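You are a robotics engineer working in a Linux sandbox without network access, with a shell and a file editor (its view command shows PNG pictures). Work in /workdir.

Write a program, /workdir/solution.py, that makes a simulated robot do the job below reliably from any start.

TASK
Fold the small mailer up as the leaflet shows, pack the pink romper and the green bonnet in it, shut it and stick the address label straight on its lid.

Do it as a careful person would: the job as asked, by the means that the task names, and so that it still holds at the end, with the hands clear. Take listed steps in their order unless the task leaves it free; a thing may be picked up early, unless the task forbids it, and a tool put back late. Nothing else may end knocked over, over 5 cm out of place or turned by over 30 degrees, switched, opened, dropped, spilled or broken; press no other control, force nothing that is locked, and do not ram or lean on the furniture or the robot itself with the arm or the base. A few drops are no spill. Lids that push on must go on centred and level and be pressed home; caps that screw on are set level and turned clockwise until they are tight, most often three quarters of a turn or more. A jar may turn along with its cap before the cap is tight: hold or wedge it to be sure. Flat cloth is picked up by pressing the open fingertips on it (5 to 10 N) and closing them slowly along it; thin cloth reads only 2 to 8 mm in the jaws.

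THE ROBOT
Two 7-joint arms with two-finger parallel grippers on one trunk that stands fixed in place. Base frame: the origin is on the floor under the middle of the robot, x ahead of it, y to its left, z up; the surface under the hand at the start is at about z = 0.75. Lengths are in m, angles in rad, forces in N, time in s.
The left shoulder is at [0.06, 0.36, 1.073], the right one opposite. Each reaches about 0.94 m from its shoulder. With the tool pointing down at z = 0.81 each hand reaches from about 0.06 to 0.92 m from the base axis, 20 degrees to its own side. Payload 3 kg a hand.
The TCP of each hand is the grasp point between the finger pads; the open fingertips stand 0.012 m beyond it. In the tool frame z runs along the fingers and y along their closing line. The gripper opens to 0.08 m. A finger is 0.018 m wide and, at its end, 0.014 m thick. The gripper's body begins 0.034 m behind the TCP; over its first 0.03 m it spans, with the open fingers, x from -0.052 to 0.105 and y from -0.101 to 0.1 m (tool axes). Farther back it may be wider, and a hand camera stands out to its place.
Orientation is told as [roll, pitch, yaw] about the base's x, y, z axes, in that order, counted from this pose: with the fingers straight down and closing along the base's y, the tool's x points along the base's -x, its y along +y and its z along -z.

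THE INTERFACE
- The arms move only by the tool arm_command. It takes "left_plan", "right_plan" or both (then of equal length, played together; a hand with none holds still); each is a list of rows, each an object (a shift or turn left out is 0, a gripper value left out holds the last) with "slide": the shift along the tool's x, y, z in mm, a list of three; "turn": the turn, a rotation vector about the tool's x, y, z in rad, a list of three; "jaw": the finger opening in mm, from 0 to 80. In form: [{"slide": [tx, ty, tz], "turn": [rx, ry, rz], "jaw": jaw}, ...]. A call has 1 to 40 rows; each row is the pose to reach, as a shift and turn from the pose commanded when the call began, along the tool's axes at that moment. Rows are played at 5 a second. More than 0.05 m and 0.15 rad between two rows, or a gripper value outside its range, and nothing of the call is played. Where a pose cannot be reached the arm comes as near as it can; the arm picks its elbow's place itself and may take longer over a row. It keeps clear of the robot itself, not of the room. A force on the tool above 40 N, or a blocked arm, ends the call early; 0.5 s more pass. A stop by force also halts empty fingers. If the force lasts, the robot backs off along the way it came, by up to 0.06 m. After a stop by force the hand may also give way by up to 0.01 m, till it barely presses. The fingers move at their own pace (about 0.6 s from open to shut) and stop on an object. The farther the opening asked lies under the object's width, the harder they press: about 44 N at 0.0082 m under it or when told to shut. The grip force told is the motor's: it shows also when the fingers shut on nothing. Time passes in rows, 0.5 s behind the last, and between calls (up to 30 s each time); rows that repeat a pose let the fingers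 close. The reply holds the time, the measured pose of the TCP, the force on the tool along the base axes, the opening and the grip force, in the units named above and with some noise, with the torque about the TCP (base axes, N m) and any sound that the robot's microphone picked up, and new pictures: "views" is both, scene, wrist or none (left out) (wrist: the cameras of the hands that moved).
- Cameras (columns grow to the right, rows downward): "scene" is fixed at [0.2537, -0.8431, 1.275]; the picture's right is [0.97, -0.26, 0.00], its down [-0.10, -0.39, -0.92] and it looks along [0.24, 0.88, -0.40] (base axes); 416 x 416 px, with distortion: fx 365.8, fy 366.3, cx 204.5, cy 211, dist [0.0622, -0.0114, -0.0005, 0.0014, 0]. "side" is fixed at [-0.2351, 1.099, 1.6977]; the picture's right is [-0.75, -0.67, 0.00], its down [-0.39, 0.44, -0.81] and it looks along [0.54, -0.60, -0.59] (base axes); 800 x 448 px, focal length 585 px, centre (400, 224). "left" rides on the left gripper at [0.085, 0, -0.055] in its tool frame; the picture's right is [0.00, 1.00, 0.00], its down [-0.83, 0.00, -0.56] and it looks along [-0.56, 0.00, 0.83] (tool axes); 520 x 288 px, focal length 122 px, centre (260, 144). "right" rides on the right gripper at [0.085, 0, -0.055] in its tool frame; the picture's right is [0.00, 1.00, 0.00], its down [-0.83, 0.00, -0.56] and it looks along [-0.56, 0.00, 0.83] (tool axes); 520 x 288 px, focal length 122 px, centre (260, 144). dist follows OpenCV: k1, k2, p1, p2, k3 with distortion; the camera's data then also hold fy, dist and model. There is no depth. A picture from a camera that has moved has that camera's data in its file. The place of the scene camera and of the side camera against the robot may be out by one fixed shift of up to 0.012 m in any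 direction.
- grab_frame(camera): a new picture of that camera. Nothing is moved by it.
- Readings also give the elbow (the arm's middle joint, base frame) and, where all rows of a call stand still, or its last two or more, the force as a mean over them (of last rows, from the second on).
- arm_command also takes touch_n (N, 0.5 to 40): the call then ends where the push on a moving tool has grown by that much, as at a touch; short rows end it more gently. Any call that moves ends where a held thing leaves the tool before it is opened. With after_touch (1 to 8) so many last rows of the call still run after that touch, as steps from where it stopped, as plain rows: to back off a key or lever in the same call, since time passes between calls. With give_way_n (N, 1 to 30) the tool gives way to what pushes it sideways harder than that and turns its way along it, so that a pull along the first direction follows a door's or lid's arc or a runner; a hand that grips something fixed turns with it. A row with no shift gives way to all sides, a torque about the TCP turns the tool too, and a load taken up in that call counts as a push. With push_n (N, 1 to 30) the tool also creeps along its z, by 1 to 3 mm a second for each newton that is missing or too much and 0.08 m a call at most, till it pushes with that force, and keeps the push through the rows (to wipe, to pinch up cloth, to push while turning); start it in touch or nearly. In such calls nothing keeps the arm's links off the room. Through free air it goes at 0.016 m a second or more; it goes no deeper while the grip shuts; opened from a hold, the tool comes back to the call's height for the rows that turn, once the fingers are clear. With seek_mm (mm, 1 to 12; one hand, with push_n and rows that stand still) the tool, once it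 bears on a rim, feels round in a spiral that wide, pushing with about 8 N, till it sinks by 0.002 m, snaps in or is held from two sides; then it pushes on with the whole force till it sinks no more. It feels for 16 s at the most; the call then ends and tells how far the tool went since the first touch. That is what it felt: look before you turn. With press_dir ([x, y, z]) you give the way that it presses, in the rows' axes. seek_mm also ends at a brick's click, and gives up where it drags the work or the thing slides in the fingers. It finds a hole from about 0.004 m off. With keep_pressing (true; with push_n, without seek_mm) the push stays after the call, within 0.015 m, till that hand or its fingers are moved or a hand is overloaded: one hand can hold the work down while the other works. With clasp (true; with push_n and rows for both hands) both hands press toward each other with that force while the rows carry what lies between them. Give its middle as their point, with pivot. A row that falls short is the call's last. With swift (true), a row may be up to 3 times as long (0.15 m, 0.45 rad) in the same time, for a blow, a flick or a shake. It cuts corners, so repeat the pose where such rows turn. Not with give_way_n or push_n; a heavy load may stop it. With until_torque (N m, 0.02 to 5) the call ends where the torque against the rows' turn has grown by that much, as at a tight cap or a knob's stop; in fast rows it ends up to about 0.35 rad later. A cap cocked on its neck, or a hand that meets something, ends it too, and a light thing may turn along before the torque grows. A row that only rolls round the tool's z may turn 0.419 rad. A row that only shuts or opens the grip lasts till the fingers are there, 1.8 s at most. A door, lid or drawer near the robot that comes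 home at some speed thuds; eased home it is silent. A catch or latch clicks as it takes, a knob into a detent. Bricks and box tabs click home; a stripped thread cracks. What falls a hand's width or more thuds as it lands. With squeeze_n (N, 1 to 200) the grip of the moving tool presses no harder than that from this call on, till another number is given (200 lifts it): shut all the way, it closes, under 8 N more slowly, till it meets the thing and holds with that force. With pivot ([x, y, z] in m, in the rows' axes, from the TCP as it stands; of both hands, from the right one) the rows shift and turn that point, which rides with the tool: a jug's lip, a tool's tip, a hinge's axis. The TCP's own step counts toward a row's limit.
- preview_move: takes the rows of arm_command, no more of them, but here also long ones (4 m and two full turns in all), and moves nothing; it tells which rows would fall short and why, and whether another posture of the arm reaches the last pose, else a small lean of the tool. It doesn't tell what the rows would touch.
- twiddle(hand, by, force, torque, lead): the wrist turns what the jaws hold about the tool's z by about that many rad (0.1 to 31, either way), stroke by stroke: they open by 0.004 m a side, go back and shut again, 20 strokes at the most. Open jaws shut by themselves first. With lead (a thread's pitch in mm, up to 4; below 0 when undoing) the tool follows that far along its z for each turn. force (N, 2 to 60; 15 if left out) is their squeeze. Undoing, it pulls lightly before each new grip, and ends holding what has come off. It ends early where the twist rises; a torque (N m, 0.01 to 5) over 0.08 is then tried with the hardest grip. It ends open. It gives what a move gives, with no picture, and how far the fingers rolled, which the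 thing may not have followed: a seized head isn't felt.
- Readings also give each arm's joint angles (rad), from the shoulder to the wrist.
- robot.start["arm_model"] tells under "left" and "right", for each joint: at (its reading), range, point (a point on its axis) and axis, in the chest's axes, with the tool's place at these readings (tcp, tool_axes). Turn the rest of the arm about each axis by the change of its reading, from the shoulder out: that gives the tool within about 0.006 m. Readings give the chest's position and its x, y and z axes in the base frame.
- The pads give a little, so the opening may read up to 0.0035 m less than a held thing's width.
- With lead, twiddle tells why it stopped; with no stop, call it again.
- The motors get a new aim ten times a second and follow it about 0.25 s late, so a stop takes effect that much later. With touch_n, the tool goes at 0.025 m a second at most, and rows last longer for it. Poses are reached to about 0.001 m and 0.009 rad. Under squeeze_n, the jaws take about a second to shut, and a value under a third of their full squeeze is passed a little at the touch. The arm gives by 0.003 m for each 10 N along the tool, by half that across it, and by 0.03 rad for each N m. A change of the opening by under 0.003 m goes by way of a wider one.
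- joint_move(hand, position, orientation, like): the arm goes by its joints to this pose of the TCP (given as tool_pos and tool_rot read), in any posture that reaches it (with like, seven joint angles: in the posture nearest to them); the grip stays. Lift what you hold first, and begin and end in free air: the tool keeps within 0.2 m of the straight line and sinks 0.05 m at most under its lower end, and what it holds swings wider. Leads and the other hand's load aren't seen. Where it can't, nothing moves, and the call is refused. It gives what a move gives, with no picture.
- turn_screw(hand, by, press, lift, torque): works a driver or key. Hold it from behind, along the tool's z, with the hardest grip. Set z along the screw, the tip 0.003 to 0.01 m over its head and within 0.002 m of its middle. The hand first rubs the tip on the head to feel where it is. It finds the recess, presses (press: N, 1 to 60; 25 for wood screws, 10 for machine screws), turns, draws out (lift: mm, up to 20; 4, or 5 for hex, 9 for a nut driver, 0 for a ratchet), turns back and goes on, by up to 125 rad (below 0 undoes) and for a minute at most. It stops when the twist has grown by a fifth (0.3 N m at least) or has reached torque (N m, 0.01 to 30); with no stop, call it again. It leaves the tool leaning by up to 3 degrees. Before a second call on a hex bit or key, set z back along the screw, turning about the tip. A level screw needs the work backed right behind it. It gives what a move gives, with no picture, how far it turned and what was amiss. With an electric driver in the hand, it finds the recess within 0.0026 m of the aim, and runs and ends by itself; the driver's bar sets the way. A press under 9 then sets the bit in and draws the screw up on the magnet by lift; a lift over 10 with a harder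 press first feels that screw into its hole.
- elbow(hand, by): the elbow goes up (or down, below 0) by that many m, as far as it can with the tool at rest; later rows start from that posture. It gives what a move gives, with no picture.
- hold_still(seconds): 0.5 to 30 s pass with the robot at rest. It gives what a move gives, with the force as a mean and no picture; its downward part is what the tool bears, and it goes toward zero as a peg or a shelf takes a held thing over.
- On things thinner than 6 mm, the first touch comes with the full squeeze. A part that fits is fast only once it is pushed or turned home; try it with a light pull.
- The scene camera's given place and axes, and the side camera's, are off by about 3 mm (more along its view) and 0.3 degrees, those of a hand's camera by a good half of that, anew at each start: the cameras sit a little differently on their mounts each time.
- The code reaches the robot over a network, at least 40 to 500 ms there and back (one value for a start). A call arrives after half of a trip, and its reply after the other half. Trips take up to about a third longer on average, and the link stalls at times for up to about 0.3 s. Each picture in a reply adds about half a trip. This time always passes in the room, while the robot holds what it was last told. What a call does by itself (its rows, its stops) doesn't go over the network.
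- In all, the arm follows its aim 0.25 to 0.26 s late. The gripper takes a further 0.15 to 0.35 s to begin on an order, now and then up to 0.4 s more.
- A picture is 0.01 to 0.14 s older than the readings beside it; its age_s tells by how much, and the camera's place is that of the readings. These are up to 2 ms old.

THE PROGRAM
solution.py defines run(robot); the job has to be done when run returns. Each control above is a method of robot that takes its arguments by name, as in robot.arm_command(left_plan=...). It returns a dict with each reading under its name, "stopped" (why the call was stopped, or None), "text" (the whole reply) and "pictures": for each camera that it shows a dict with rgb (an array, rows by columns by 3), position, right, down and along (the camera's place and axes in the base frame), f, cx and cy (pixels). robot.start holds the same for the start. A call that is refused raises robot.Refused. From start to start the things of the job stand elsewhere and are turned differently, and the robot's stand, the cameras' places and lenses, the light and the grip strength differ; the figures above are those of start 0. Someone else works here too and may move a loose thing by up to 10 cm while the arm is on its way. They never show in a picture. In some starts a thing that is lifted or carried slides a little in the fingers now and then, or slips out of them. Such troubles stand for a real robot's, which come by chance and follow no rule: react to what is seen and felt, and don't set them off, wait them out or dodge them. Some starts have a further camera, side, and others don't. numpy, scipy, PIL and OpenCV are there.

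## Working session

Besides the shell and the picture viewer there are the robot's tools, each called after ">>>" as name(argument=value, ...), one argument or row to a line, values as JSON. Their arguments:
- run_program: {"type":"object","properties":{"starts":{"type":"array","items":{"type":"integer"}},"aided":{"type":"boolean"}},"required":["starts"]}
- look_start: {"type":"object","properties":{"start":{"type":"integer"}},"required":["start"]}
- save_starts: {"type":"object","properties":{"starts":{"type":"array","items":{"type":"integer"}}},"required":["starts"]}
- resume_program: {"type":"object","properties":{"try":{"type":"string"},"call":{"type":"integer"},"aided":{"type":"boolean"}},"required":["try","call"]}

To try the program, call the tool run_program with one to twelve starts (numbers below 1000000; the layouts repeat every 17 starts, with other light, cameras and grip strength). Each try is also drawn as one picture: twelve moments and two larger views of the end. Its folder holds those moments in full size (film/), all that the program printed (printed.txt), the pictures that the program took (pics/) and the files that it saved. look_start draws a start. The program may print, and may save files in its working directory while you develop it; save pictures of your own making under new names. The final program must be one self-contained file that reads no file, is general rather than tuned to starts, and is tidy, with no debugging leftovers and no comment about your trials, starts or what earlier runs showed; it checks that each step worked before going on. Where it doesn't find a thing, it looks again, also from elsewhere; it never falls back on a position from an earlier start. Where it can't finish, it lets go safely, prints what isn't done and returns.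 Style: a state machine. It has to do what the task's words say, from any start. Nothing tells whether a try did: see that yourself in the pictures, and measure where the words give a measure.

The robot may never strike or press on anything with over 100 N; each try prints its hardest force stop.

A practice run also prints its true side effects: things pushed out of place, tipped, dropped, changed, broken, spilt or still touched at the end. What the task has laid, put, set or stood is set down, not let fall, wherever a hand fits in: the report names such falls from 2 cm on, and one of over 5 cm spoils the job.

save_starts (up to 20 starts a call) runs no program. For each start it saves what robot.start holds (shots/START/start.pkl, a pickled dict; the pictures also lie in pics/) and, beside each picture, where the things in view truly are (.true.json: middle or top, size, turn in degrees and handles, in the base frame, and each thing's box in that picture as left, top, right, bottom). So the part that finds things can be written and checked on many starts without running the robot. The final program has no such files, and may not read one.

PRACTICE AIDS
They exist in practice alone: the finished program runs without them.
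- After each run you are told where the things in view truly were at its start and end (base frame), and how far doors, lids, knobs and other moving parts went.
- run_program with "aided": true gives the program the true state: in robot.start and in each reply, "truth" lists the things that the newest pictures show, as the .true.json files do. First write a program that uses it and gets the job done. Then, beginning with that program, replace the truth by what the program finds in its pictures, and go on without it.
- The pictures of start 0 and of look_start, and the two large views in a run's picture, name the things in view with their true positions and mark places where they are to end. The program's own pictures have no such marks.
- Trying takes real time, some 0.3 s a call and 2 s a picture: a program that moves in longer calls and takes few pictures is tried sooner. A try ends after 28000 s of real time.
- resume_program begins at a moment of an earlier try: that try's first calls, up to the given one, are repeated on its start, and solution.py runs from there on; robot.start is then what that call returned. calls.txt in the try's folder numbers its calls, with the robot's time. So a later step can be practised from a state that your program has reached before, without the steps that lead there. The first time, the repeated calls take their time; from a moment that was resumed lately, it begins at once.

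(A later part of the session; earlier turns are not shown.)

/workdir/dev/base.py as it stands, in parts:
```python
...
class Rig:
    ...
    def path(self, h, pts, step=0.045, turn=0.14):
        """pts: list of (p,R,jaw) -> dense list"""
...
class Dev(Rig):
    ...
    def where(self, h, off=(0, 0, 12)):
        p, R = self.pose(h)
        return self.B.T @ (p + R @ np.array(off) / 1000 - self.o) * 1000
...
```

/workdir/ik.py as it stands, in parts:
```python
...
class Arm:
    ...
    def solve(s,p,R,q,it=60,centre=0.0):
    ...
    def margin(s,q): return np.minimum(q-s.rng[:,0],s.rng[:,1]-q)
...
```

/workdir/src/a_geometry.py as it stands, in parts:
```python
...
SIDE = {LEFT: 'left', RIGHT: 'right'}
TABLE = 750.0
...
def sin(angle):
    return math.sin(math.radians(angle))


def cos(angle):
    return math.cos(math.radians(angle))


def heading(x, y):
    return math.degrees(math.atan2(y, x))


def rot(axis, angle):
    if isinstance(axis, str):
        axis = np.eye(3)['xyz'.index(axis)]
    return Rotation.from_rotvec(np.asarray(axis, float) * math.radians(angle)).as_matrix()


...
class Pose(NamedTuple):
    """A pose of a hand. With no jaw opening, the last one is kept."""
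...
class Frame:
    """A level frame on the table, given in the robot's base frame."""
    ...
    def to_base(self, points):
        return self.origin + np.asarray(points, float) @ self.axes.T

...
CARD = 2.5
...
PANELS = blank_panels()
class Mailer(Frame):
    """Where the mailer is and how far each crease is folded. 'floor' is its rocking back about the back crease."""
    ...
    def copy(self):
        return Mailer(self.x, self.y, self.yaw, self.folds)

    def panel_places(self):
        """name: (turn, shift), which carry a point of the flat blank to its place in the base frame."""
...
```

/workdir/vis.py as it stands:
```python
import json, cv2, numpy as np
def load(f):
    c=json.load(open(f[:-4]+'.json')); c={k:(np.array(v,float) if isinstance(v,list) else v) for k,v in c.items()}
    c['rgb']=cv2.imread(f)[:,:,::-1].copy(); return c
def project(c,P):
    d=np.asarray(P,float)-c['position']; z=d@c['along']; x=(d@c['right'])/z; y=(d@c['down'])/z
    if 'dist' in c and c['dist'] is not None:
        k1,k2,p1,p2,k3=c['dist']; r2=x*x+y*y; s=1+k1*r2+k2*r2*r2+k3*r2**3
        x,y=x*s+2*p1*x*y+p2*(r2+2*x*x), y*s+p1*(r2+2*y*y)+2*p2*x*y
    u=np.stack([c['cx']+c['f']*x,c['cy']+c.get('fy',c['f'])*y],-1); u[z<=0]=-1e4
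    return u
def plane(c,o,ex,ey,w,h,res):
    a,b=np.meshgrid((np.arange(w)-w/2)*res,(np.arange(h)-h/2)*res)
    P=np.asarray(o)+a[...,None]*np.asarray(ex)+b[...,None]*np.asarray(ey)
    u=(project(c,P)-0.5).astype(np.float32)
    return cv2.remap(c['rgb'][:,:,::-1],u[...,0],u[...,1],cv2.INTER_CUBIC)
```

View /workdir/v/a.png

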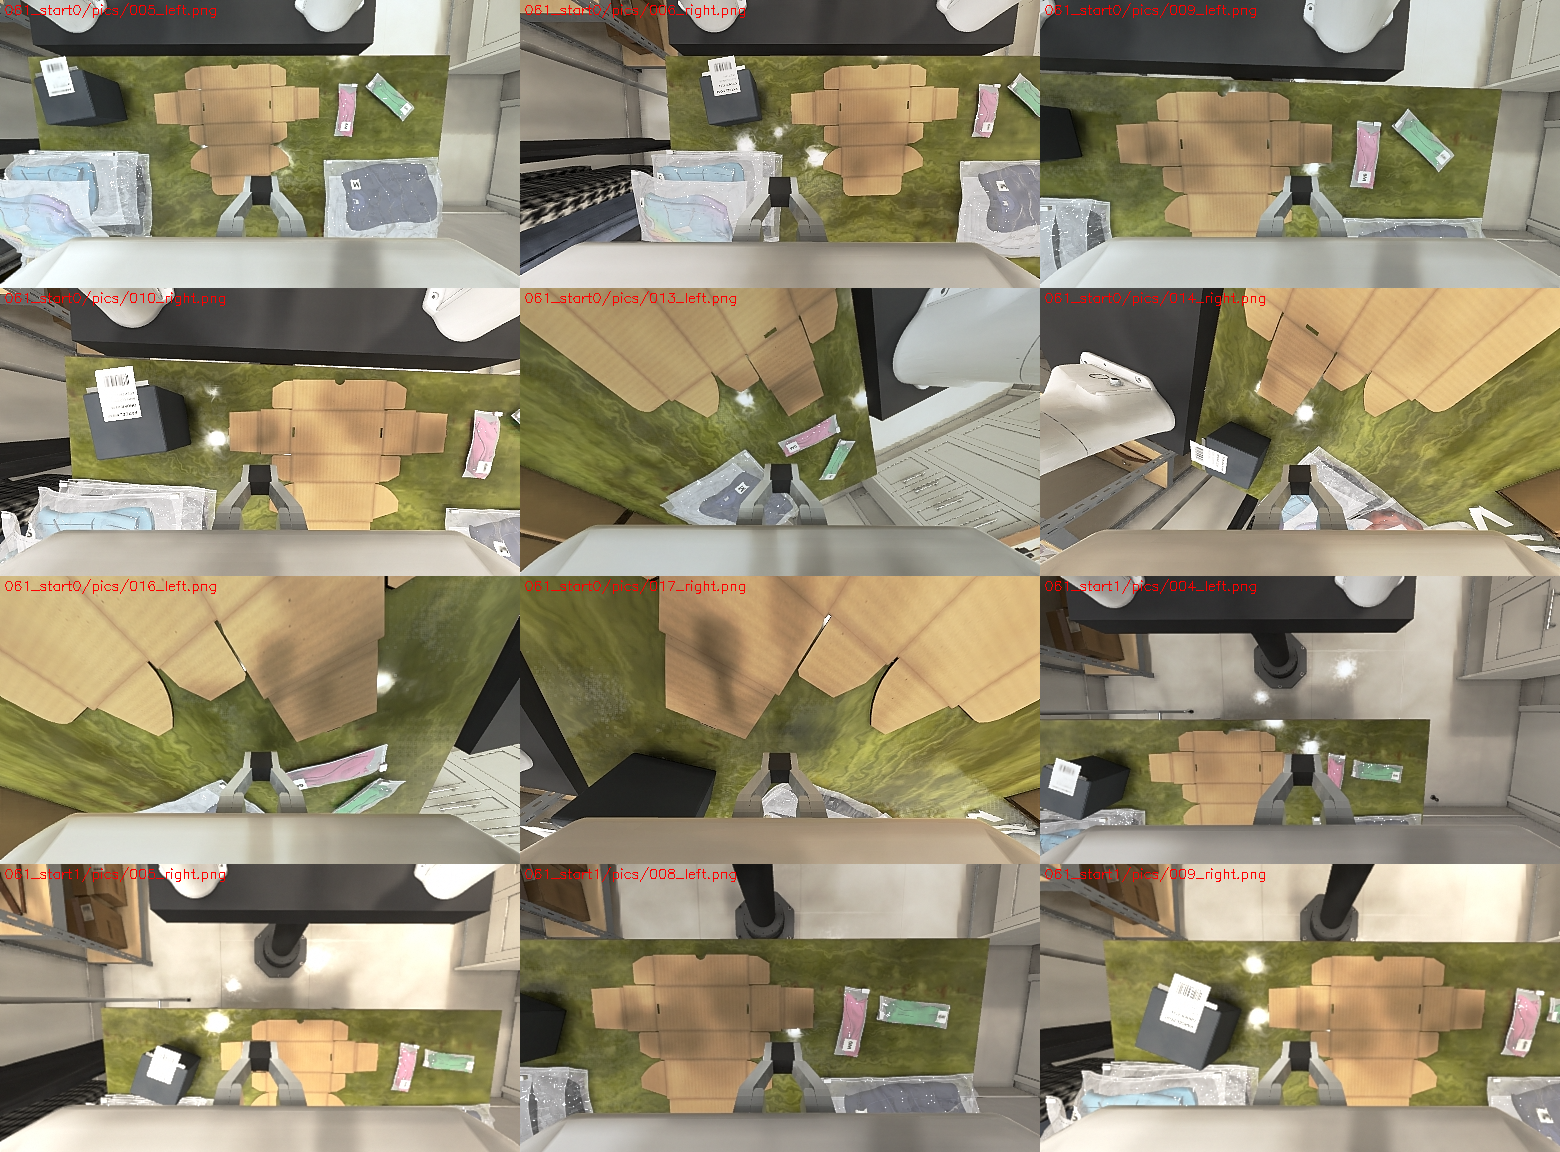

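```bash
cd /workdir && cat > dev/data.py <<'EOF'
import json, glob, cv2, numpy as np, os, re
def picture(f):
    c=json.load(open(f[:-4]+'.json')); c['rgb']=cv2.imread(f)[:,:,::-1].copy(); return c
def survey(n,run='061'):
    d='/workdir/runs/%s_start%d/'%(run,n); log=json.load(open(d+'log.json'))
    F=[f for f in sorted(glob.glob(d+'pics/*.png')) if '/000_' not in f]
    T={}
    for e in log: T.update({t['name'].replace('small mailer ',''):t for t in e[2]})
    return [(e[0],e[1],picture(f)) for e,f in zip(log,F)],T
def true_flat(T):
    ref={'small mailer':(0,0),'front wall':(-81,0),'back wall':(81,0),'lid':(160.25,0),'tuck flap':(236,0)}
    piv={'front wall':(-48.5,0),'back wall':(48.5,0),'lid':(113.5,0),'tuck flap':(207,0),'small mailer':(0,0)}
    for s,k in(('left',1),('right',-1)): piv.update({s+' outer wall':(0,103.3*k),s+' wall top':(0,168.3*k),s+' inner wall':(0,175.3*k)})
    A=np.array([piv[n] for n in piv if n in T],float); W=np.array([T[n].get('pivot',T[n]['centre'])[:2] for n in piv if n in T])*1000
    a,w=A-A.mean(0),W-W.mean(0); y=np.arctan2((a[:,0]*w[:,1]-a[:,1]*w[:,0]).sum(),(a*w).sum()); R=np.array([[np.cos(y),-np.sin(y)],[np.sin(y),np.cos(y)]])
    return (*(W.mean(0)-R@A.mean(0)),np.degrees(y))
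SURV=[0,10,2,11,7,3,12,9,5,13,1,16]
EOF
cat > t21.py <<'EOF'
exec(open('src/a_geometry.py').read()); exec(open('dev/data.py').read())
import vis
rows=[]
for n in SURV:
    P,T=survey(n); m=Mailer(*true_flat(T)); s='%2d'%n
    for tag,cam,c in P[:5]:
        c={k:(np.array(v,float) if isinstance(v,list) else v) for k,v in c.items()}
        def col(pts):
            u=vis.project(c,m.to_base(pts)/1000).astype(int); ok=(u[:,0]>=0)&(u[:,1]>=0)&(u[:,0]<c['rgb'].shape[1])&(u[:,1]<(170 if cam!='scene' else 416)); u=u[ok]
            p=c['rgb'][u[:,1],u[:,0]].astype(float)+8; return np.log(p[:,[0,2]]/p[:,1:2]),p
        r=np.random.rand(600,3)
        a,pa=col(np.c_[r[:,0]*200-100,r[:,1]*180-90,r[:,2]*0+2]); b,pb=col(np.c_[r[:,0]*50-110+170*(r[:,2]>.5),(r[:,1]*80+160)*np.sign(np.random.randn(600)),r[:,2]*0])
        if cam!='right' and tag=='high' or tag=='near' and cam=='right':
            q=lambda a: '%.2f %.2f(%.2f %.2f)'%(*np.median(a,0),*(1.5*np.median(abs(a-np.median(a,0)),0)))
            s+=' | %s card %s tab %s'%(cam[0],q(a),q(b))
    print(s)
EOF
python3 t21.py
```

```text
 0 | l card 0.17 -0.29(0.01 0.02) tab -0.03 -0.59(0.01 0.05) | s card 0.21 -0.33(0.02 0.02) tab 0.02 -0.57(0.01 0.07) | r card 0.23 -0.33(0.02 0.02) tab 0.03 -0.64(0.01 0.04)
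10 | l card 0.27 -0.34(0.01 0.01) tab 0.07 -0.65(0.01 0.07) | s card 0.24 -0.31(0.01 0.01) tab 0.04 -0.43(0.02 0.07) | r card 0.25 -0.33(0.01 0.01) tab 0.06 -0.69(0.01 0.05)
 2 | l card 0.19 -0.29(0.01 0.01) tab -0.01 -0.56(0.01 0.08) | s card 0.18 -0.28(0.01 0.01) tab -0.02 -0.33(0.01 0.04) | r card 0.18 -0.30(0.01 0.01) tab -0.01 -0.59(0.02 0.06)
11 | l card 0.17 -0.28(0.01 0.01) tab -0.01 -0.56(0.02 0.08) | s card 0.18 -0.28(0.01 0.01) tab 0.01 -0.42(0.02 0.08) | r card 0.22 -0.32(0.01 0.01) tab 0.04 -0.65(0.01 0.04)
 7 | l card 0.20 -0.30(0.01 0.01) tab 0.02 -0.51(0.01 0.07) | s card 0.19 -0.28(0.01 0.01) tab -0.01 -0.45(0.01 0.07) | r card 0.21 -0.29(0.01 0.01) tab 0.02 -0.59(0.01 0.05)
 3 | l card 0.16 -0.26(0.01 0.01) tab -0.03 -0.47(0.01 0.07) | s card 0.14 -0.27(0.01 0.02) tab -0.03 -0.30(0.01 0.05) | r card 0.12 -0.23(0.01 0.01) tab -0.07 -0.54(0.01 0.05)
12 | l card 0.18 -0.24(0.01 0.01) tab -0.01 -0.47(0.01 0.08) | s card 0.17 -0.24(0.01 0.01) tab -0.01 -0.34(0.01 0.17) | r card 0.18 -0.25(0.01 0.01) tab 0.00 -0.59(0.02 0.05)
 9 | l card 0.16 -0.27(0.01 0.01) tab -0.01 -0.49(0.01 0.05) | s card 0.09 -0.23(0.01 0.01) tab -0.09 -0.52(0.01 0.06) | r card 0.18 -0.30(0.01 0.01) tab 0.01 -0.62(0.01 0.06)
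 5 | l card 0.22 -0.33(0.01 0.01) tab 0.02 -0.49(0.01 0.11) | s card 0.18 -0.35(0.02 0.01) tab 0.01 -0.48(0.01 0.09) | r card 0.20 -0.30(0.01 0.02) tab 0.00 -0.59(0.01 0.06)
13 | l card 0.24 -0.35(0.01 0.01) tab 0.05 -0.56(0.01 0.07) | s card 0.21 -0.33(0.01 0.01) tab 0.01 -0.46(0.02 0.17) | r card 0.21 -0.33(0.01 0.01) tab 0.02 -0.65(0.01 0.06)
 1 | l card 0.22 -0.30(0.01 0.01) tab 0.02 -0.47(0.01 0.05) | s card 0.20 -0.35(0.02 0.02) tab 0.02 -0.44(0.01 0.06) | r card 0.24 -0.33(0.01 0.01) tab 0.04 -0.65(0.01 0.06)
16 | l card 0.17 -0.27(0.01 0.01) tab -0.03 -0.44(0.01 0.04) | s card 0.19 -0.30(0.01 0.01) tab 0.00 -0.41(0.03 0.19) | r card 0.22 -0.28(0.01 0.01) tab 0.02 -0.61(0.01 0.05)
```

```bash
cd /workdir/src && cat > c_views.py <<'EOF'
# ---------------------------------------------------------------------------------------------------- pictures

CARD_REDNESS = 0.2      # log(R/G) of the card above that of the table
TABLE_DEPTH = 560.0     # from the table's front edge to the stacked cartons, which are brown like the mailer


def sample(image, pixels):
    pixels = (np.asarray(pixels) - 0.5).astype(np.float32)
    return cv2.remap(image, pixels[..., 0], pixels[..., 1], cv2.INTER_LINEAR)


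def paint(mask, pixels, value=1):
    if len(pixels) > 2:
        cv2.fillPoly(mask, [((np.clip(pixels, -3e4, 3e4) - 0.5) * 16).astype(np.int32)], value, shift=4)


def hand_parts(jaw):
    """Corner points of the palm and the fingers' parts in the tool's frame, a little oversize."""
    def block(depth, *levels):
        return np.array([(x, y, z) for x in (-depth, depth) for z, *across in levels for y in across], float)
    parts = [block(23, (-33, -104, 104), (-50, -104, 104))]
    for inner in (jaw / 2, -jaw / 2 - 1e-3):
        out = math.copysign(1, inner)
        parts.append(block(11, (13, inner - out, inner + 16 * out), (-6, inner - out, inner + 17 * out)))
        parts.append(block(12, (-5, inner + out, inner + 17 * out), (-24, inner + 9 * out, inner + 29 * out),
                           (-36, inner + 4 * out, inner + 29 * out)))
    return parts


class View:
    """A picture, the camera that took it, and which of its pixels show card and which the table."""

    def __init__(self, camera, picture, mount, hands=(), table_edge=None):
        self.camera, self.mount = camera, mount
        self.position = np.array(picture['position'], float) * 1000
        self.axes = np.array([picture['right'], picture['down'], picture['along']], float)
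        self.focus = np.array([picture['f'], picture.get('fy', picture['f'])], float)
        self.centre = np.array([picture['cx'], picture['cy']], float)
        self.distortion = np.array(picture.get('dist', np.zeros(5)), float)
        self.rgb = np.asarray(picture['rgb'], np.float32)
        self.shape = self.rgb.shape[:2]
        self.clear = self.clear_of(hands)
        self.classify(table_edge)

    def placed(self, mount=None):
        """The camera's place and axes, corrected by how it sits on its mount (a shift and a turn)."""
        mount = self.mount if mount is None else mount
        return self.position + mount[:3] @ self.axes, Rotation.from_rotvec(np.radians(mount[3:])).as_matrix() @ self.axes

    def project(self, points, mount=None):
        """Pixels of points in the base frame; nan for those behind the camera."""
        position, axes = self.placed(mount)
        local = (np.asarray(points, float) - position) @ axes.T
        flat = local[..., :2] / np.where(local[..., 2:] > 8, local[..., 2:], np.nan)
        if self.distortion.any():
            k1, k2, p1, p2, k3 = self.distortion
            x, y = flat[..., 0], flat[..., 1]
            r2 = np.minimum(x * x + y * y, 1.5)
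            gain = 1 + r2 * (k1 + r2 * (k2 + r2 * k3))
            flat = np.stack([x * gain + 2 * p1 * x * y + p2 * (r2 + 2 * x * x),
                             y * gain + 2 * p2 * x * y + p1 * (r2 + 2 * y * y)], -1)
        return self.centre + self.focus * flat

    def clear_of(self, hands):
        """The pixels that the given hands (poses in the base frame) leave free."""
        clear = np.ones(self.shape, np.uint8)
        for hand in hands:
            for part in hand_parts(hand.jaw):
                pixels = self.project(hand.tcp + part @ hand.axes.T)
                if np.isfinite(pixels).all():
                    paint(clear, cv2.convexHull(pixels.astype(np.float32))[:, 0], 0)
        if self.camera in SIDE.values():
            clear[-self.shape[0] // 7:] = 0
        return clear.astype(bool)

    def within(self, table_edge):
        """The pixels that look at the table's plane short of the cartons."""
        rows, columns = np.indices(self.shape)
        flat = (np.stack([columns, rows], -1) + 0.5 - self.centre) / self.focus
        rays = np.dstack([flat, np.ones(self.shape)]) @ self.axes
        reach = (TABLE - self.position[2]) / np.minimum(rays[..., 2], -1e-3)
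        x, y = (self.position[k] + reach * rays[..., k] for k in (0, 1))
        near, far = (100, 1000) if table_edge is None else (table_edge.x - 90, table_edge.x + TABLE_DEPTH)
        return (rays[..., 2] < 0) & (near < x) & (x < far) & (abs(y) < 750)

    def classify(self, table_edge):
        soft = cv2.GaussianBlur(self.rgb, (0, 0), 0.7) + 8
        red, self.blue = np.log(soft[..., 0] / soft[..., 1]), np.log(soft[..., 2] / soft[..., 1])
        usable = self.clear & self.within(table_edge) & (soft[..., 1] > 26)
        olive = usable & (red + 0.35 * self.blue < -0.1) & (self.blue < -0.33)
        self.red = red - (np.median(red[olive]) if olive.sum() > 200 else 0.0)
        self.table = usable & (abs(self.red) < 0.07) & (self.blue < -0.25)
        self.card = usable & (abs(self.red - CARD_REDNESS - 0.03) < 0.13) & (abs(self.blue + 0.4) < 0.24)
        self.evidence = self.card.astype(np.float32) - self.table

    def plan(self, image, frame, half_size, height=0.0, cell=2.0):
        """The image as seen from straight above on a level plane. Rows run along x and columns along y."""
        x, y = (np.arange(-half, half + cell / 2, cell) for half in half_size)
        points = np.stack(np.broadcast_arrays(x[:, None], y[None, :], height), -1)
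        return sample(np.asarray(image, np.float32), np.nan_to_num(self.project(frame.to_base(points)), nan=-9))


def find_table_edge(views, beside):
    """A frame on the table's front edge, level with the place `beside`, its x pointing into the table."""
    frame, half, cell = Frame(400, beside.y), (300, 280), 1.0
    points = []
    for view in views:
        table = view.plan(view.table, frame, half, cell=cell)[:, ::8] > 0.5
        clear = view.plan(view.clear, frame, half, cell=cell)[:, ::8] > 0.5
        for k in range(table.shape[1]):
            runs = np.flatnonzero(np.convolve(table[:, k], np.ones(8), 'valid') == 8)
            if len(runs) and runs[0] > 15 and clear[runs[0] - 15:runs[0], k].all():
                points.append((frame.x - half[0] + (runs[0] - 0.5) * cell, k * 8 * cell - half[1]))
    if len(points) < 30:
        return None
    x, y = np.array(points).T
    lines = [(slope, x[k] - slope * y[k]) for slope in np.linspace(-0.2, 0.2, 41) for k in range(0, len(x), 5)]
    slope, at = max(lines, key=lambda line: np.sum(abs(x - line[0] * y - line[1]) < 2.5))
    on_edge = abs(x - slope * y - at) < 3
    if on_edge.sum() < 25:
        return None
    slope, at = np.polyfit(y[on_edge], x[on_edge], 1)
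    return Frame(at, beside.y, -heading(1, slope))
EOF
cat > d_fit.py <<'EOF'
# ------------------------------------------------------------------------------ fitting the mailer to pictures

def along_outline(outline, spacing=5.0):
    """Points round a panel's outline, on its lower and upper face, and the outline's direction at each."""
    corners = np.array(outline, float)
    points, directions = [], []
    for start, end in zip(corners, np.roll(corners, -1, 0)):
        length = np.linalg.norm(end - start)
        for share in np.linspace(0, 1, math.ceil(length / spacing), endpoint=False):
            points.append(start + share * (end - start))
            directions.append((end - start) / length * (share > 0))
    flat = np.zeros((len(points), 1))
    return np.array([np.hstack([points, flat]), np.hstack([points, flat + CARD]), np.hstack([directions, flat])])


OUTLINES = {name: along_outline(panel[3]) for name, panel in PANELS.items()}
OUTLINE_ENDS = np.cumsum([outline.shape[1] for outline in OUTLINES.values()])
PLACE = ('x', 'y', 'yaw')


def outline_points(mailer):
    """The lower points, the upper points and the directions of all outlines, in the base frame."""
    places = mailer.panel_places()
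    return np.hstack([outline @ places[name][0].T + np.outer((1, 1, 0), places[name][1])[:, None]
                      for name, outline in OUTLINES.items()])


def varied(mailer, names, changes):
    mailer = mailer.copy()
    for name, change in zip(names, changes):
        if name in PLACE:
            setattr(mailer, name, getattr(mailer, name) + change)
        else:
            mailer.folds[name] += change
    return mailer


def silhouette(view, points):
    mask = np.zeros(view.shape, np.uint8)
    for face in view.project(points[:2]):
        for pixels in np.split(face, OUTLINE_ENDS[:-1]):
            paint(mask, pixels[np.isfinite(pixels[:, 0])])
    return mask


def overlap(mailer, views):
    """Card less table within the silhouettes, as a share of all the card in view."""
    points = outline_points(mailer)
    covered = sum(float(view.evidence[silhouette(view, points) > 0].sum()) for view in views)
    return covered / max(500.0, sum(float(view.card.sum()) for view in views))


def mismatch(mailer, views):
    """Table well inside the silhouettes and card well outside, as a share of all the card in view."""
    points, wrong, card = outline_points(mailer), 0, 0
    for view in views:
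        mask, brush = silhouette(view, points), np.ones((5, 5), np.uint8)
        around = cv2.dilate(mask, np.ones((41, 41), np.uint8)) > cv2.dilate(mask, brush)
        wrong += np.sum(view.table & (cv2.erode(mask, brush) > 0)) + np.sum(view.card & around)
        card += np.sum(view.card & (mask > 0))
    return wrong / card if card > 500 else 1.0


def search(mailer, views, spreads):
    """Shifts and folds the mailer, in ever smaller steps, till it covers the card in the pictures best."""
    names, scale = list(spreads), np.array(list(spreads.values()), float)

    def worth(changes):
        return overlap(varied(mailer, names, changes * scale), views) - 0.001 * changes @ changes

    best = np.zeros(len(names))
    top = worth(best)
    for step in (1.0, 0.5, 0.25, 0.12, 0.06):
        for _ in range(5):
            before = top
            for way in np.vstack([np.eye(len(names)), -np.eye(len(names))]):
                value = worth(best + step * way)
                if value > top:
                    best, top = best + step * way, value
            if top == before:
                break
    return varied(mailer, names, best * scale)


def edge_matches(view, points, reach):
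    """Where the silhouette's edges are in the picture: face and number of each point, its pixel and normal."""
    lower, upper, ahead = view.project(np.stack([points[0], points[1], points[0] + points[2]]))
    along = ahead - lower
    length = np.linalg.norm(along, axis=1)
    with np.errstate(invalid='ignore'):
        chosen = np.flatnonzero((length > 0.12) & np.isfinite(upper[:, 0]) & (abs(lower - view.centre) < view.centre).all(1))
    if not len(chosen):
        return chosen, chosen, np.zeros((0, 2)), np.zeros((0, 2))
    normal = along[chosen, ::-1] * (1, -1) / length[chosen, None]
    chosen, normal = np.tile(chosen, 2), np.vstack([normal, -normal])
    face = (np.sum((upper - lower)[chosen] * normal, 1) > 0).astype(int)
    pixel = np.stack([lower, upper])[face, chosen]

    def across(image, start, offsets):
        return sample(image, start[:, None] + np.asarray(offsets)[..., None] * normal[:, None])

    inside = across(silhouette(view, points).astype(np.float32), pixel, [-3, 1.5, 3, 4.5])
    offsets = np.arange(-reach - 4, reach + 5)
    card, table = (across(mask.astype(np.float32), pixel, offsets) for mask in (view.card, view.table))
    count = 2 * reach + 1
    steps = np.minimum(card[:, :count] + card[:, 1:count + 1] + card[:, 2:count + 2],
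                       table[:, 6:count + 6] + table[:, 7:count + 7] + table[:, 8:]) / 3
    good = (inside[:, 0] > 0.9) & (inside[:, 1:].max(1) < 0.3) & (steps.max(1) > 0.85)
    weight = np.where(steps > 0.85, np.exp(-(offsets[4:-4] / reach) ** 2), 1e-9)
    found = pixel + normal * ((weight @ offsets[4:-4]) / weight.sum(1))[:, None]
    for _ in range(2):
        colours = across(view.rgb, found, np.arange(-3.5, 3.6, 0.5))
        inner, outer = colours[:, :3].mean(1), colours[:, -3:].mean(1)
        contrast = np.sum((inner - outer) ** 2, 1) + 1e-6
        share = np.einsum('nkc,nc->nk', colours[:, 3:-3] - outer[:, None], inner - outer) / contrast[:, None]
        found = found + normal * np.clip((share.sum(1) - 4.5) * 0.5, -1.5, 1.5)[:, None]
    good &= contrast > 15 ** 2
    return face[good], chosen[good], found[good], normal[good]


def fit_edges(mailer, views, spreads, mount_spreads=None):
    """Least squares on the silhouette's edges. With mount_spreads, the cameras' mounts are corrected too.

    Returns the mailer and how uncertain each fitted number still is."""
    names, cameras = list(spreads), sorted(mount_spreads or ())
    scale = np.concatenate([list(spreads.values()), *[mount_spreads[camera] for camera in cameras]])
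    mounts = {view.camera: view.mount for view in views}
    changes = np.zeros(len(scale))
    for reach in (9, 6, 4, 3, 2):
        now = varied(mailer, names, changes)
        points = outline_points(now)
        nudged = [outline_points(varied(now, [name], [0.1])) for name in names]
        normal_matrix, pull = np.diag(scale ** -2.0), -changes / scale ** 2
        for view in views:
            face, chosen, found, normal = edge_matches(view, points, reach)
            pixel = view.project(points[face, chosen])
            slopes = np.zeros((len(scale), len(chosen), 2))
            for k, moved in enumerate(nudged):
                slopes[k] = view.project(moved[face, chosen]) - pixel
            if view.camera in cameras:
                first = len(names) + 6 * cameras.index(view.camera)
                for k in range(6):
                    slopes[first + k] = view.project(points[face, chosen], view.mount + 0.1 * np.eye(6)[k]) - pixel
            slopes = np.nan_to_num(np.sum(slopes * normal, -1) / 0.1)
            error = np.sum((found - pixel) * normal, 1)
            weight = 0.5 / (1 + (3 * error / reach) ** 2)
            normal_matrix += slopes * weight @ slopes.T
            pull += slopes * weight @ error
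        step = np.linalg.solve(normal_matrix, pull)
        changes += step
        for k, camera in enumerate(cameras):
            mounts[camera] += step[len(names) + 6 * k:][:6]
    doubt = np.sqrt(np.diag(np.linalg.inv(normal_matrix)))
    return varied(mailer, names, changes), dict(zip(names, doubt))
EOF
cd /workdir && cat > t22.py <<'EOF'
import time
for f in 'a_geometry b_arms c_views d_fit'.split(): exec(open('src/%s.py'%f).read())
exec(open('dev/data.py').read())
def hand_of(c,jaw=0):
    A=np.array([c['right'],c['down'],c['along']]); L=np.array([[0,1,0],[-.829,0,-.559],[-.559,0,.829]]); R=A.T@L
    return Pose(np.array(c['position'])*1000-R@[85,0,-55],R,jaw)
if __name__=='__main__':
  for n in SURV:
    P,T=survey(n); true=Mailer(*true_flat(T)); t0=time.time()
    M={c:np.zeros(6) for c in('left','right','scene')}
    mk=lambda P,e=None:[View(cam,c,M[cam],[hand_of(c)] if cam!='scene' else [],e) for tag,cam,c in P]
    V=mk(P[:2])
    g=max((Mailer(x,y) for x in range(300,701,100) for y in (-150,0,150)),key=lambda m: overlap(m,V))
    m=search(g,V,dict(x=50,y=50,yaw=10)); t1=time.time()
    e=find_table_edge(V,m); V=mk(P,e)
    err=lambda m: '(%.1f %.1f %.2f)'%(m.x-true.x,m.y-true.y,m.yaw-true.yaw)
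    s='%2d search%s %.1fs'%(n,err(m),t1-t0)
    m1,d=fit_edges(m,V[:2],dict(x=20,y=20,yaw=5)); s+=' raw'+err(m1)
    W=np.array([1.7,1.7,1.7,.2,.2,.2]); m2,d=fit_edges(m1,V[:9],dict(x=20,y=20,yaw=5),dict(left=W,right=W,scene=np.array([7,7,8,.3,.3,.3])))
    s+=' cal'+err(m2)+' sd%.2f'%d['x']; e2=find_table_edge(V[:2]+V[3:5],m2)
    s+=' edge %.1f %.1f/%.1f %.1f mis %.3f %.1fs'%(e.x,e.yaw,e2.x,e2.yaw,mismatch(m2,V),time.time()-t1)
    print(s); print('     ',M['left'].round(1),M['right'].round(1),M['scene'].round(1))
EOF
python3 t22.py
```

```text
 0 search(-0.3 -0.3 -0.11) 0.2s raw(-0.7 0.6 -0.08) cal(-0.4 -0.4 -0.01) sd0.33 edge 198.3 -0.2/200.9 -0.1 mis 0.001 1.0s
      [ 0.1  0.3 -2.7  0.   0.2  0.1] [-0.4  0.1  0.5  0.1 -0.1  0. ] [-0.5  9.8 -5.4 -0.2  0.1 -0.1]
10 search(0.1 0.0 0.00) 0.2s raw(0.7 -0.0 0.00) cal(-0.3 -0.7 -0.02) sd0.32 edge 199.7 0.2/199.1 0.0 mis 0.002 1.2s
      [ 1.5 -0.3 -1.1 -0.  -0.1 -0. ] [-1.6 -0.7  1.4 -0.1  0.  -0. ] [-4.8 12.6 -4.5  0.1  0.1  0.1]
 2 search(-1.1 -2.0 -0.22) 0.2s raw(-0.9 -0.7 0.00) cal(-0.3 0.3 -0.09) sd0.34 edge 250.1 -0.0/251.1 -0.2 mis 0.001 1.2s
      [ 1.6 -0.5  0.5  0.1 -0.1 -0. ] [ 0.2 -0.8  3.   0.1 -0.1 -0.2] [ 0.3 10.9 -2.5  0.1 -0.1  0.2]
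11 search(-1.3 -0.1 -0.32) 0.2s raw(-2.0 -1.2 -0.08) cal(-0.9 -0.2 -0.03) sd0.33 edge 249.8 -0.1/251.3 -0.0 mis 0.001 1.3s
      [-0.2  0.8  4.   0.   0.1 -0. ] [-0.7  0.5 -1.7  0.1 -0.1  0. ] [-0.9  7.4 -1.6 -0.2  0.1 -0. ]
 7 search(0.9 0.6 0.19) 0.2s raw(0.3 0.3 0.11) cal(0.2 0.2 0.02) sd0.35 edge 252.1 0.1/252.4 -0.1 mis 0.001 1.1s
      [ 0.1 -1.2  0.3  0.  -0.1 -0. ] [ 1.  -0.6  3.   0.   0.  -0.1] [-2.7  6.2 -5.9 -0.2 -0.2 -0.2]
 3 search(0.1 0.0 0.00) 0.2s raw(1.2 -1.4 0.03) cal(-0.8 -0.1 0.05) sd0.34 edge 250.6 0.0/251.3 0.0 mis 0.002 1.1s
      [ 0.9 -1.8  0.1 -0.1 -0.   0.1] [-0.1 -1.1  4.  -0.  -0.2  0. ] [ 0.  14.1 -8.1 -0.1 -0.1 -0. ]
12 search(0.0 3.7 -0.37) 0.2s raw(0.0 2.2 -0.08) cal(-0.6 -0.4 0.05) sd0.34 edge 251.8 0.1/252.0 0.0 mis 0.002 1.0s
      [-1.7  0.7 -0.8 -0.1  0.2  0.1] [ 0.5 -1.   2.3 -0.1 -0.   0.1] [ 0.3 10.4 -6.4  0.   0.  -0.2]
 9 search(-0.4 -1.0 0.42) 0.2s raw(1.5 -0.9 0.10) cal(0.1 0.5 -0.04) sd0.38 edge 353.8 0.2/351.8 -0.0 mis 0.000 1.2s
      [ 0.5 -1.   3.  -0.  -0.  -0.1] [-0.3 -1.6  3.3 -0.1  0.  -0. ] [ 2.1  5.7 -7.2 -0.   0.1  0.1]
 5 search(0.1 3.0 0.60) 0.2s raw(0.3 1.0 0.07) cal(-0.4 -0.1 0.04) sd0.37 edge 402.2 0.1/401.8 0.0 mis 0.001 1.2s
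      [-0.3 -0.2  1.5 -0.   0.1 -0. ] [-0.7 -0.6  2.2 -0.   0.2 -0.1] [-2.5  7.3 -5.7 -0.2  0.2  0.2]
13 search(0.1 0.0 0.00) 0.2s raw(-0.0 -0.5 -0.12) cal(-0.5 0.1 0.04) sd0.36 edge 401.0 0.1/400.4 0.0 mis 0.002 1.0s
      [ 1.3  0.  -0.4  0.  -0.   0.1] [ 0.8 -1.6  1.4 -0.1 -0.  -0.1] [-1.6  9.4 -2.1 -0.1  0.  -0.4]
 1 search(0.1 0.0 0.60) 0.1s raw(2.0 -1.4 0.32) cal(0.2 -0.7 0.01) sd0.38 edge 451.2 -0.1/450.9 -0.0 mis 0.002 0.9s
      [-1.3 -0.3  3.6 -0.1  0.  -0.1] [-0.4 -0.5 -0.1 -0.  -0.   0.1] [-1.3  7.6 -3.3 -0.1 -0.   0.2]
16 search(-0.7 -0.3 0.30) 0.2s raw(-0.4 -0.7 0.24) cal(-0.5 -0.3 -0.01) sd0.37 edge 449.5 0.1/451.4 0.0 mis 0.000 0.9s
      [ 1.7 -1.6  0.7  0.   0.1  0. ] [ 0.3  0.8  2.3  0.   0.1 -0.1] [-0.7 10.1  3.3  0.1  0.  -0. ]
```

```bash
cd /workdir
cat > t23.py <<'EOF'
exec(open('ik.py').read())
QH=np.array([0.15,0.05,0.15,2.25,0,0.85,0.3])
L=[(298,100),(348,100),(348,50),(348,-50),(348,-100),(435,100),(435,-100),(548,-50)]
def f(tag,s,xyz,R,off=(0,0,12)):
    out=[]
    for x,y in L:
        p=np.array([x+xyz[0],y+s*xyz[1],750+xyz[2]])/1000-R@np.array([off[0],s*off[1],off[2]])/1000
        q,e=ARM[s].reach(p,R,QH); m=ARM[s].margin(q)
        out.append(('X%.0f(q%d)'%(e,m.argmin()+1) if e>1 else '%.2f(q%d)'%(m.min(),m.argmin()+1))+'/%.2f'%q[5])
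    print('%-10s'%tag,HAND[s][0],' '.join('%-15s'%o for o in out))
print(L)
for s in(1,-1):
    f('pull end',s,(62,200,0),aim(s,60)); f('pull l-10',s,(62,200,0),aim(s,60,-10)); f('lifted',s,(62,200,110),aim(s,60))
    f('pusher',s,(-116,105,-15),aim(s,0,22)); f('push72',s,(-5,105,144),aim(s,0,22)); f('pin14',s,(14,45,0),aim(s,0,-30))
    f('grip',s,(-56,70,38),rot('y',-12)@aim(s,-90,0,10))
f('flap pin',1,(0,200,0),aim(1,-90,0,15)); f('flap 130',1,(0,200,130),aim(1,-45,0,15)); f('back144',-1,(-110,50,117),aim(-1))
EOF
python3 t23.py; python3 - <<'EOF'
import sys; sys.path.insert(0,'/workdir')
import os; os.chdir('/workdir')
exec(open('t22.py').read().split("if __name__")[0])
P,T=survey(0); tag,cam,c=P[4]; v=View(cam,c,np.array([-0.4,.1,.5,.1,-.1,0]))
g=v.plan(v.rgb.mean(2),Frame(170,0),(50,40),-10,1.0); print([(int(120+i),int(x)) for i,x in enumerate(g[:,30:50].mean(1)) if i%3==0])
EOF
```

```text
[(298, 100), (348, 100), (348, 50), (348, -50), (348, -100), (435, 100), (435, -100), (548, -50)]
pull end   l 0.09(q4)/-0.06  0.23(q4)/0.03   0.26(q4)/0.05   0.39(q4)/0.13   0.48(q4)/0.18   0.49(q4)/0.19   0.61(q7)/0.31   0.77(q7)/0.47  
pull l-10  l 0.19(q4)/0.22   0.33(q4)/0.31   0.37(q4)/0.32   0.49(q4)/0.38   0.57(q4)/0.41   0.61(q4)/0.46   0.67(q7)/0.55   0.79(q7)/0.73  
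lifted     l 0.04(q4)/0.47   0.17(q4)/0.41   0.20(q4)/0.42   0.33(q4)/0.45   0.37(q7)/0.47   0.44(q4)/0.48   0.48(q7)/0.55   0.69(q7)/0.66  
pusher     l X62(q4)/-0.56   X42(q4)/-0.56   X9(q4)/-0.56    0.18(q4)/-0.24  0.31(q4)/-0.11  0.11(q4)/1.19   0.42(q4)/-0.14  0.37(q6)/-0.21 
push72     l X39(q4)/1.28    X3(q4)/0.85     0.04(q4)/0.23   0.24(q4)/0.27   0.39(q4)/0.40   0.14(q4)/0.06   0.56(q7)/0.39   0.71(q4)/0.32  
pin14      l 0.45(q4)/0.67   0.59(q4)/0.75   0.67(q4)/0.77   0.88(q4)/0.82   1.01(q4)/0.86   0.86(q4)/0.90   0.93(q2)/1.02   0.77(q2)/1.23  
grip       l 0.16(q4)/0.13   X10(q4)/-0.50   0.35(q4)/0.05   0.46(q4)/0.01   0.52(q4)/0.06   0.11(q4)/-0.29  0.60(q4)/0.04   0.64(q6)/0.06  
pull end   r 0.36(q4)/0.11   0.48(q4)/0.18   0.39(q4)/0.13   0.26(q4)/0.05   0.23(q4)/0.03   0.61(q7)/0.31   0.49(q4)/0.19   0.90(q4)/0.41  
pull l-10  r 0.44(q4)/0.34   0.57(q4)/0.41   0.49(q4)/0.38   0.37(q4)/0.32   0.33(q4)/0.31   0.67(q7)/0.55   0.61(q4)/0.46   0.94(q7)/0.68  
lifted     r 0.30(q4)/0.44   0.37(q7)/0.47   0.33(q4)/0.45   0.20(q4)/0.42   0.17(q4)/0.41   0.48(q7)/0.55   0.44(q4)/0.48   0.85(q4)/0.62  
pusher     r 0.28(q4)/-0.07  0.31(q4)/-0.11  0.18(q4)/-0.24  X9(q4)/-0.56    X42(q4)/-0.56   0.42(q4)/-0.14  0.11(q4)/1.19   0.14(q6)/-0.44 
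push72     r 0.30(q4)/0.36   0.39(q4)/0.40   0.24(q4)/0.27   0.04(q4)/0.23   X3(q4)/0.85     0.56(q7)/0.39   0.14(q4)/0.06   0.54(q4)/0.20  
pin14      r 0.88(q4)/0.77   1.01(q4)/0.86   0.88(q4)/0.82   0.67(q4)/0.77   0.59(q4)/0.75   0.93(q2)/1.02   0.86(q4)/0.90   0.91(q2)/1.15  
grip       r 0.48(q4)/0.13   0.52(q4)/0.06   0.46(q4)/0.01   0.35(q4)/0.05   X10(q4)/-0.50   0.60(q4)/0.04   0.11(q4)/-0.29  0.50(q4)/-0.05 
flap pin   l 0.14(q4)/0.24   0.23(q4)/0.18   0.27(q4)/0.12   0.30(q4)/-0.21  0.30(q4)/-0.17  0.36(q4)/0.14   0.47(q4)/0.01   0.73(q4)/0.22  
flap 130   l X21(q4)/1.94    0.05(q4)/0.80   0.05(q4)/0.63   0.12(q4)/0.39   0.21(q4)/0.35   0.26(q4)/0.53   0.42(q4)/0.41   0.69(q4)/0.52  
back144    r 0.40(q4)/0.49   0.46(q4)/0.50   0.31(q4)/0.47   0.06(q4)/0.46   0.03(q4)/1.05   0.60(q4)/0.55   0.12(q4)/0.44   0.50(q4)/0.51  
[(120, 82), (123, 82), (126, 81), (129, 82), (132, 82), (135, 82), (138, 83), (141, 83), (144, 83), (147, 83), (150, 83), (153, 83), (156, 83), (159, 86), (162, 64), (165, 31), (168, 34), (171, 34), (174, 34), (177, 33), (180, 33), (183, 32), (186, 32), (189, 29), (192, 66), (195, 122), (198, 93), (201, 97), (204, 98), (207, 100), (210, 100), (213, 99), (216, 97), (219, 95)]
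```

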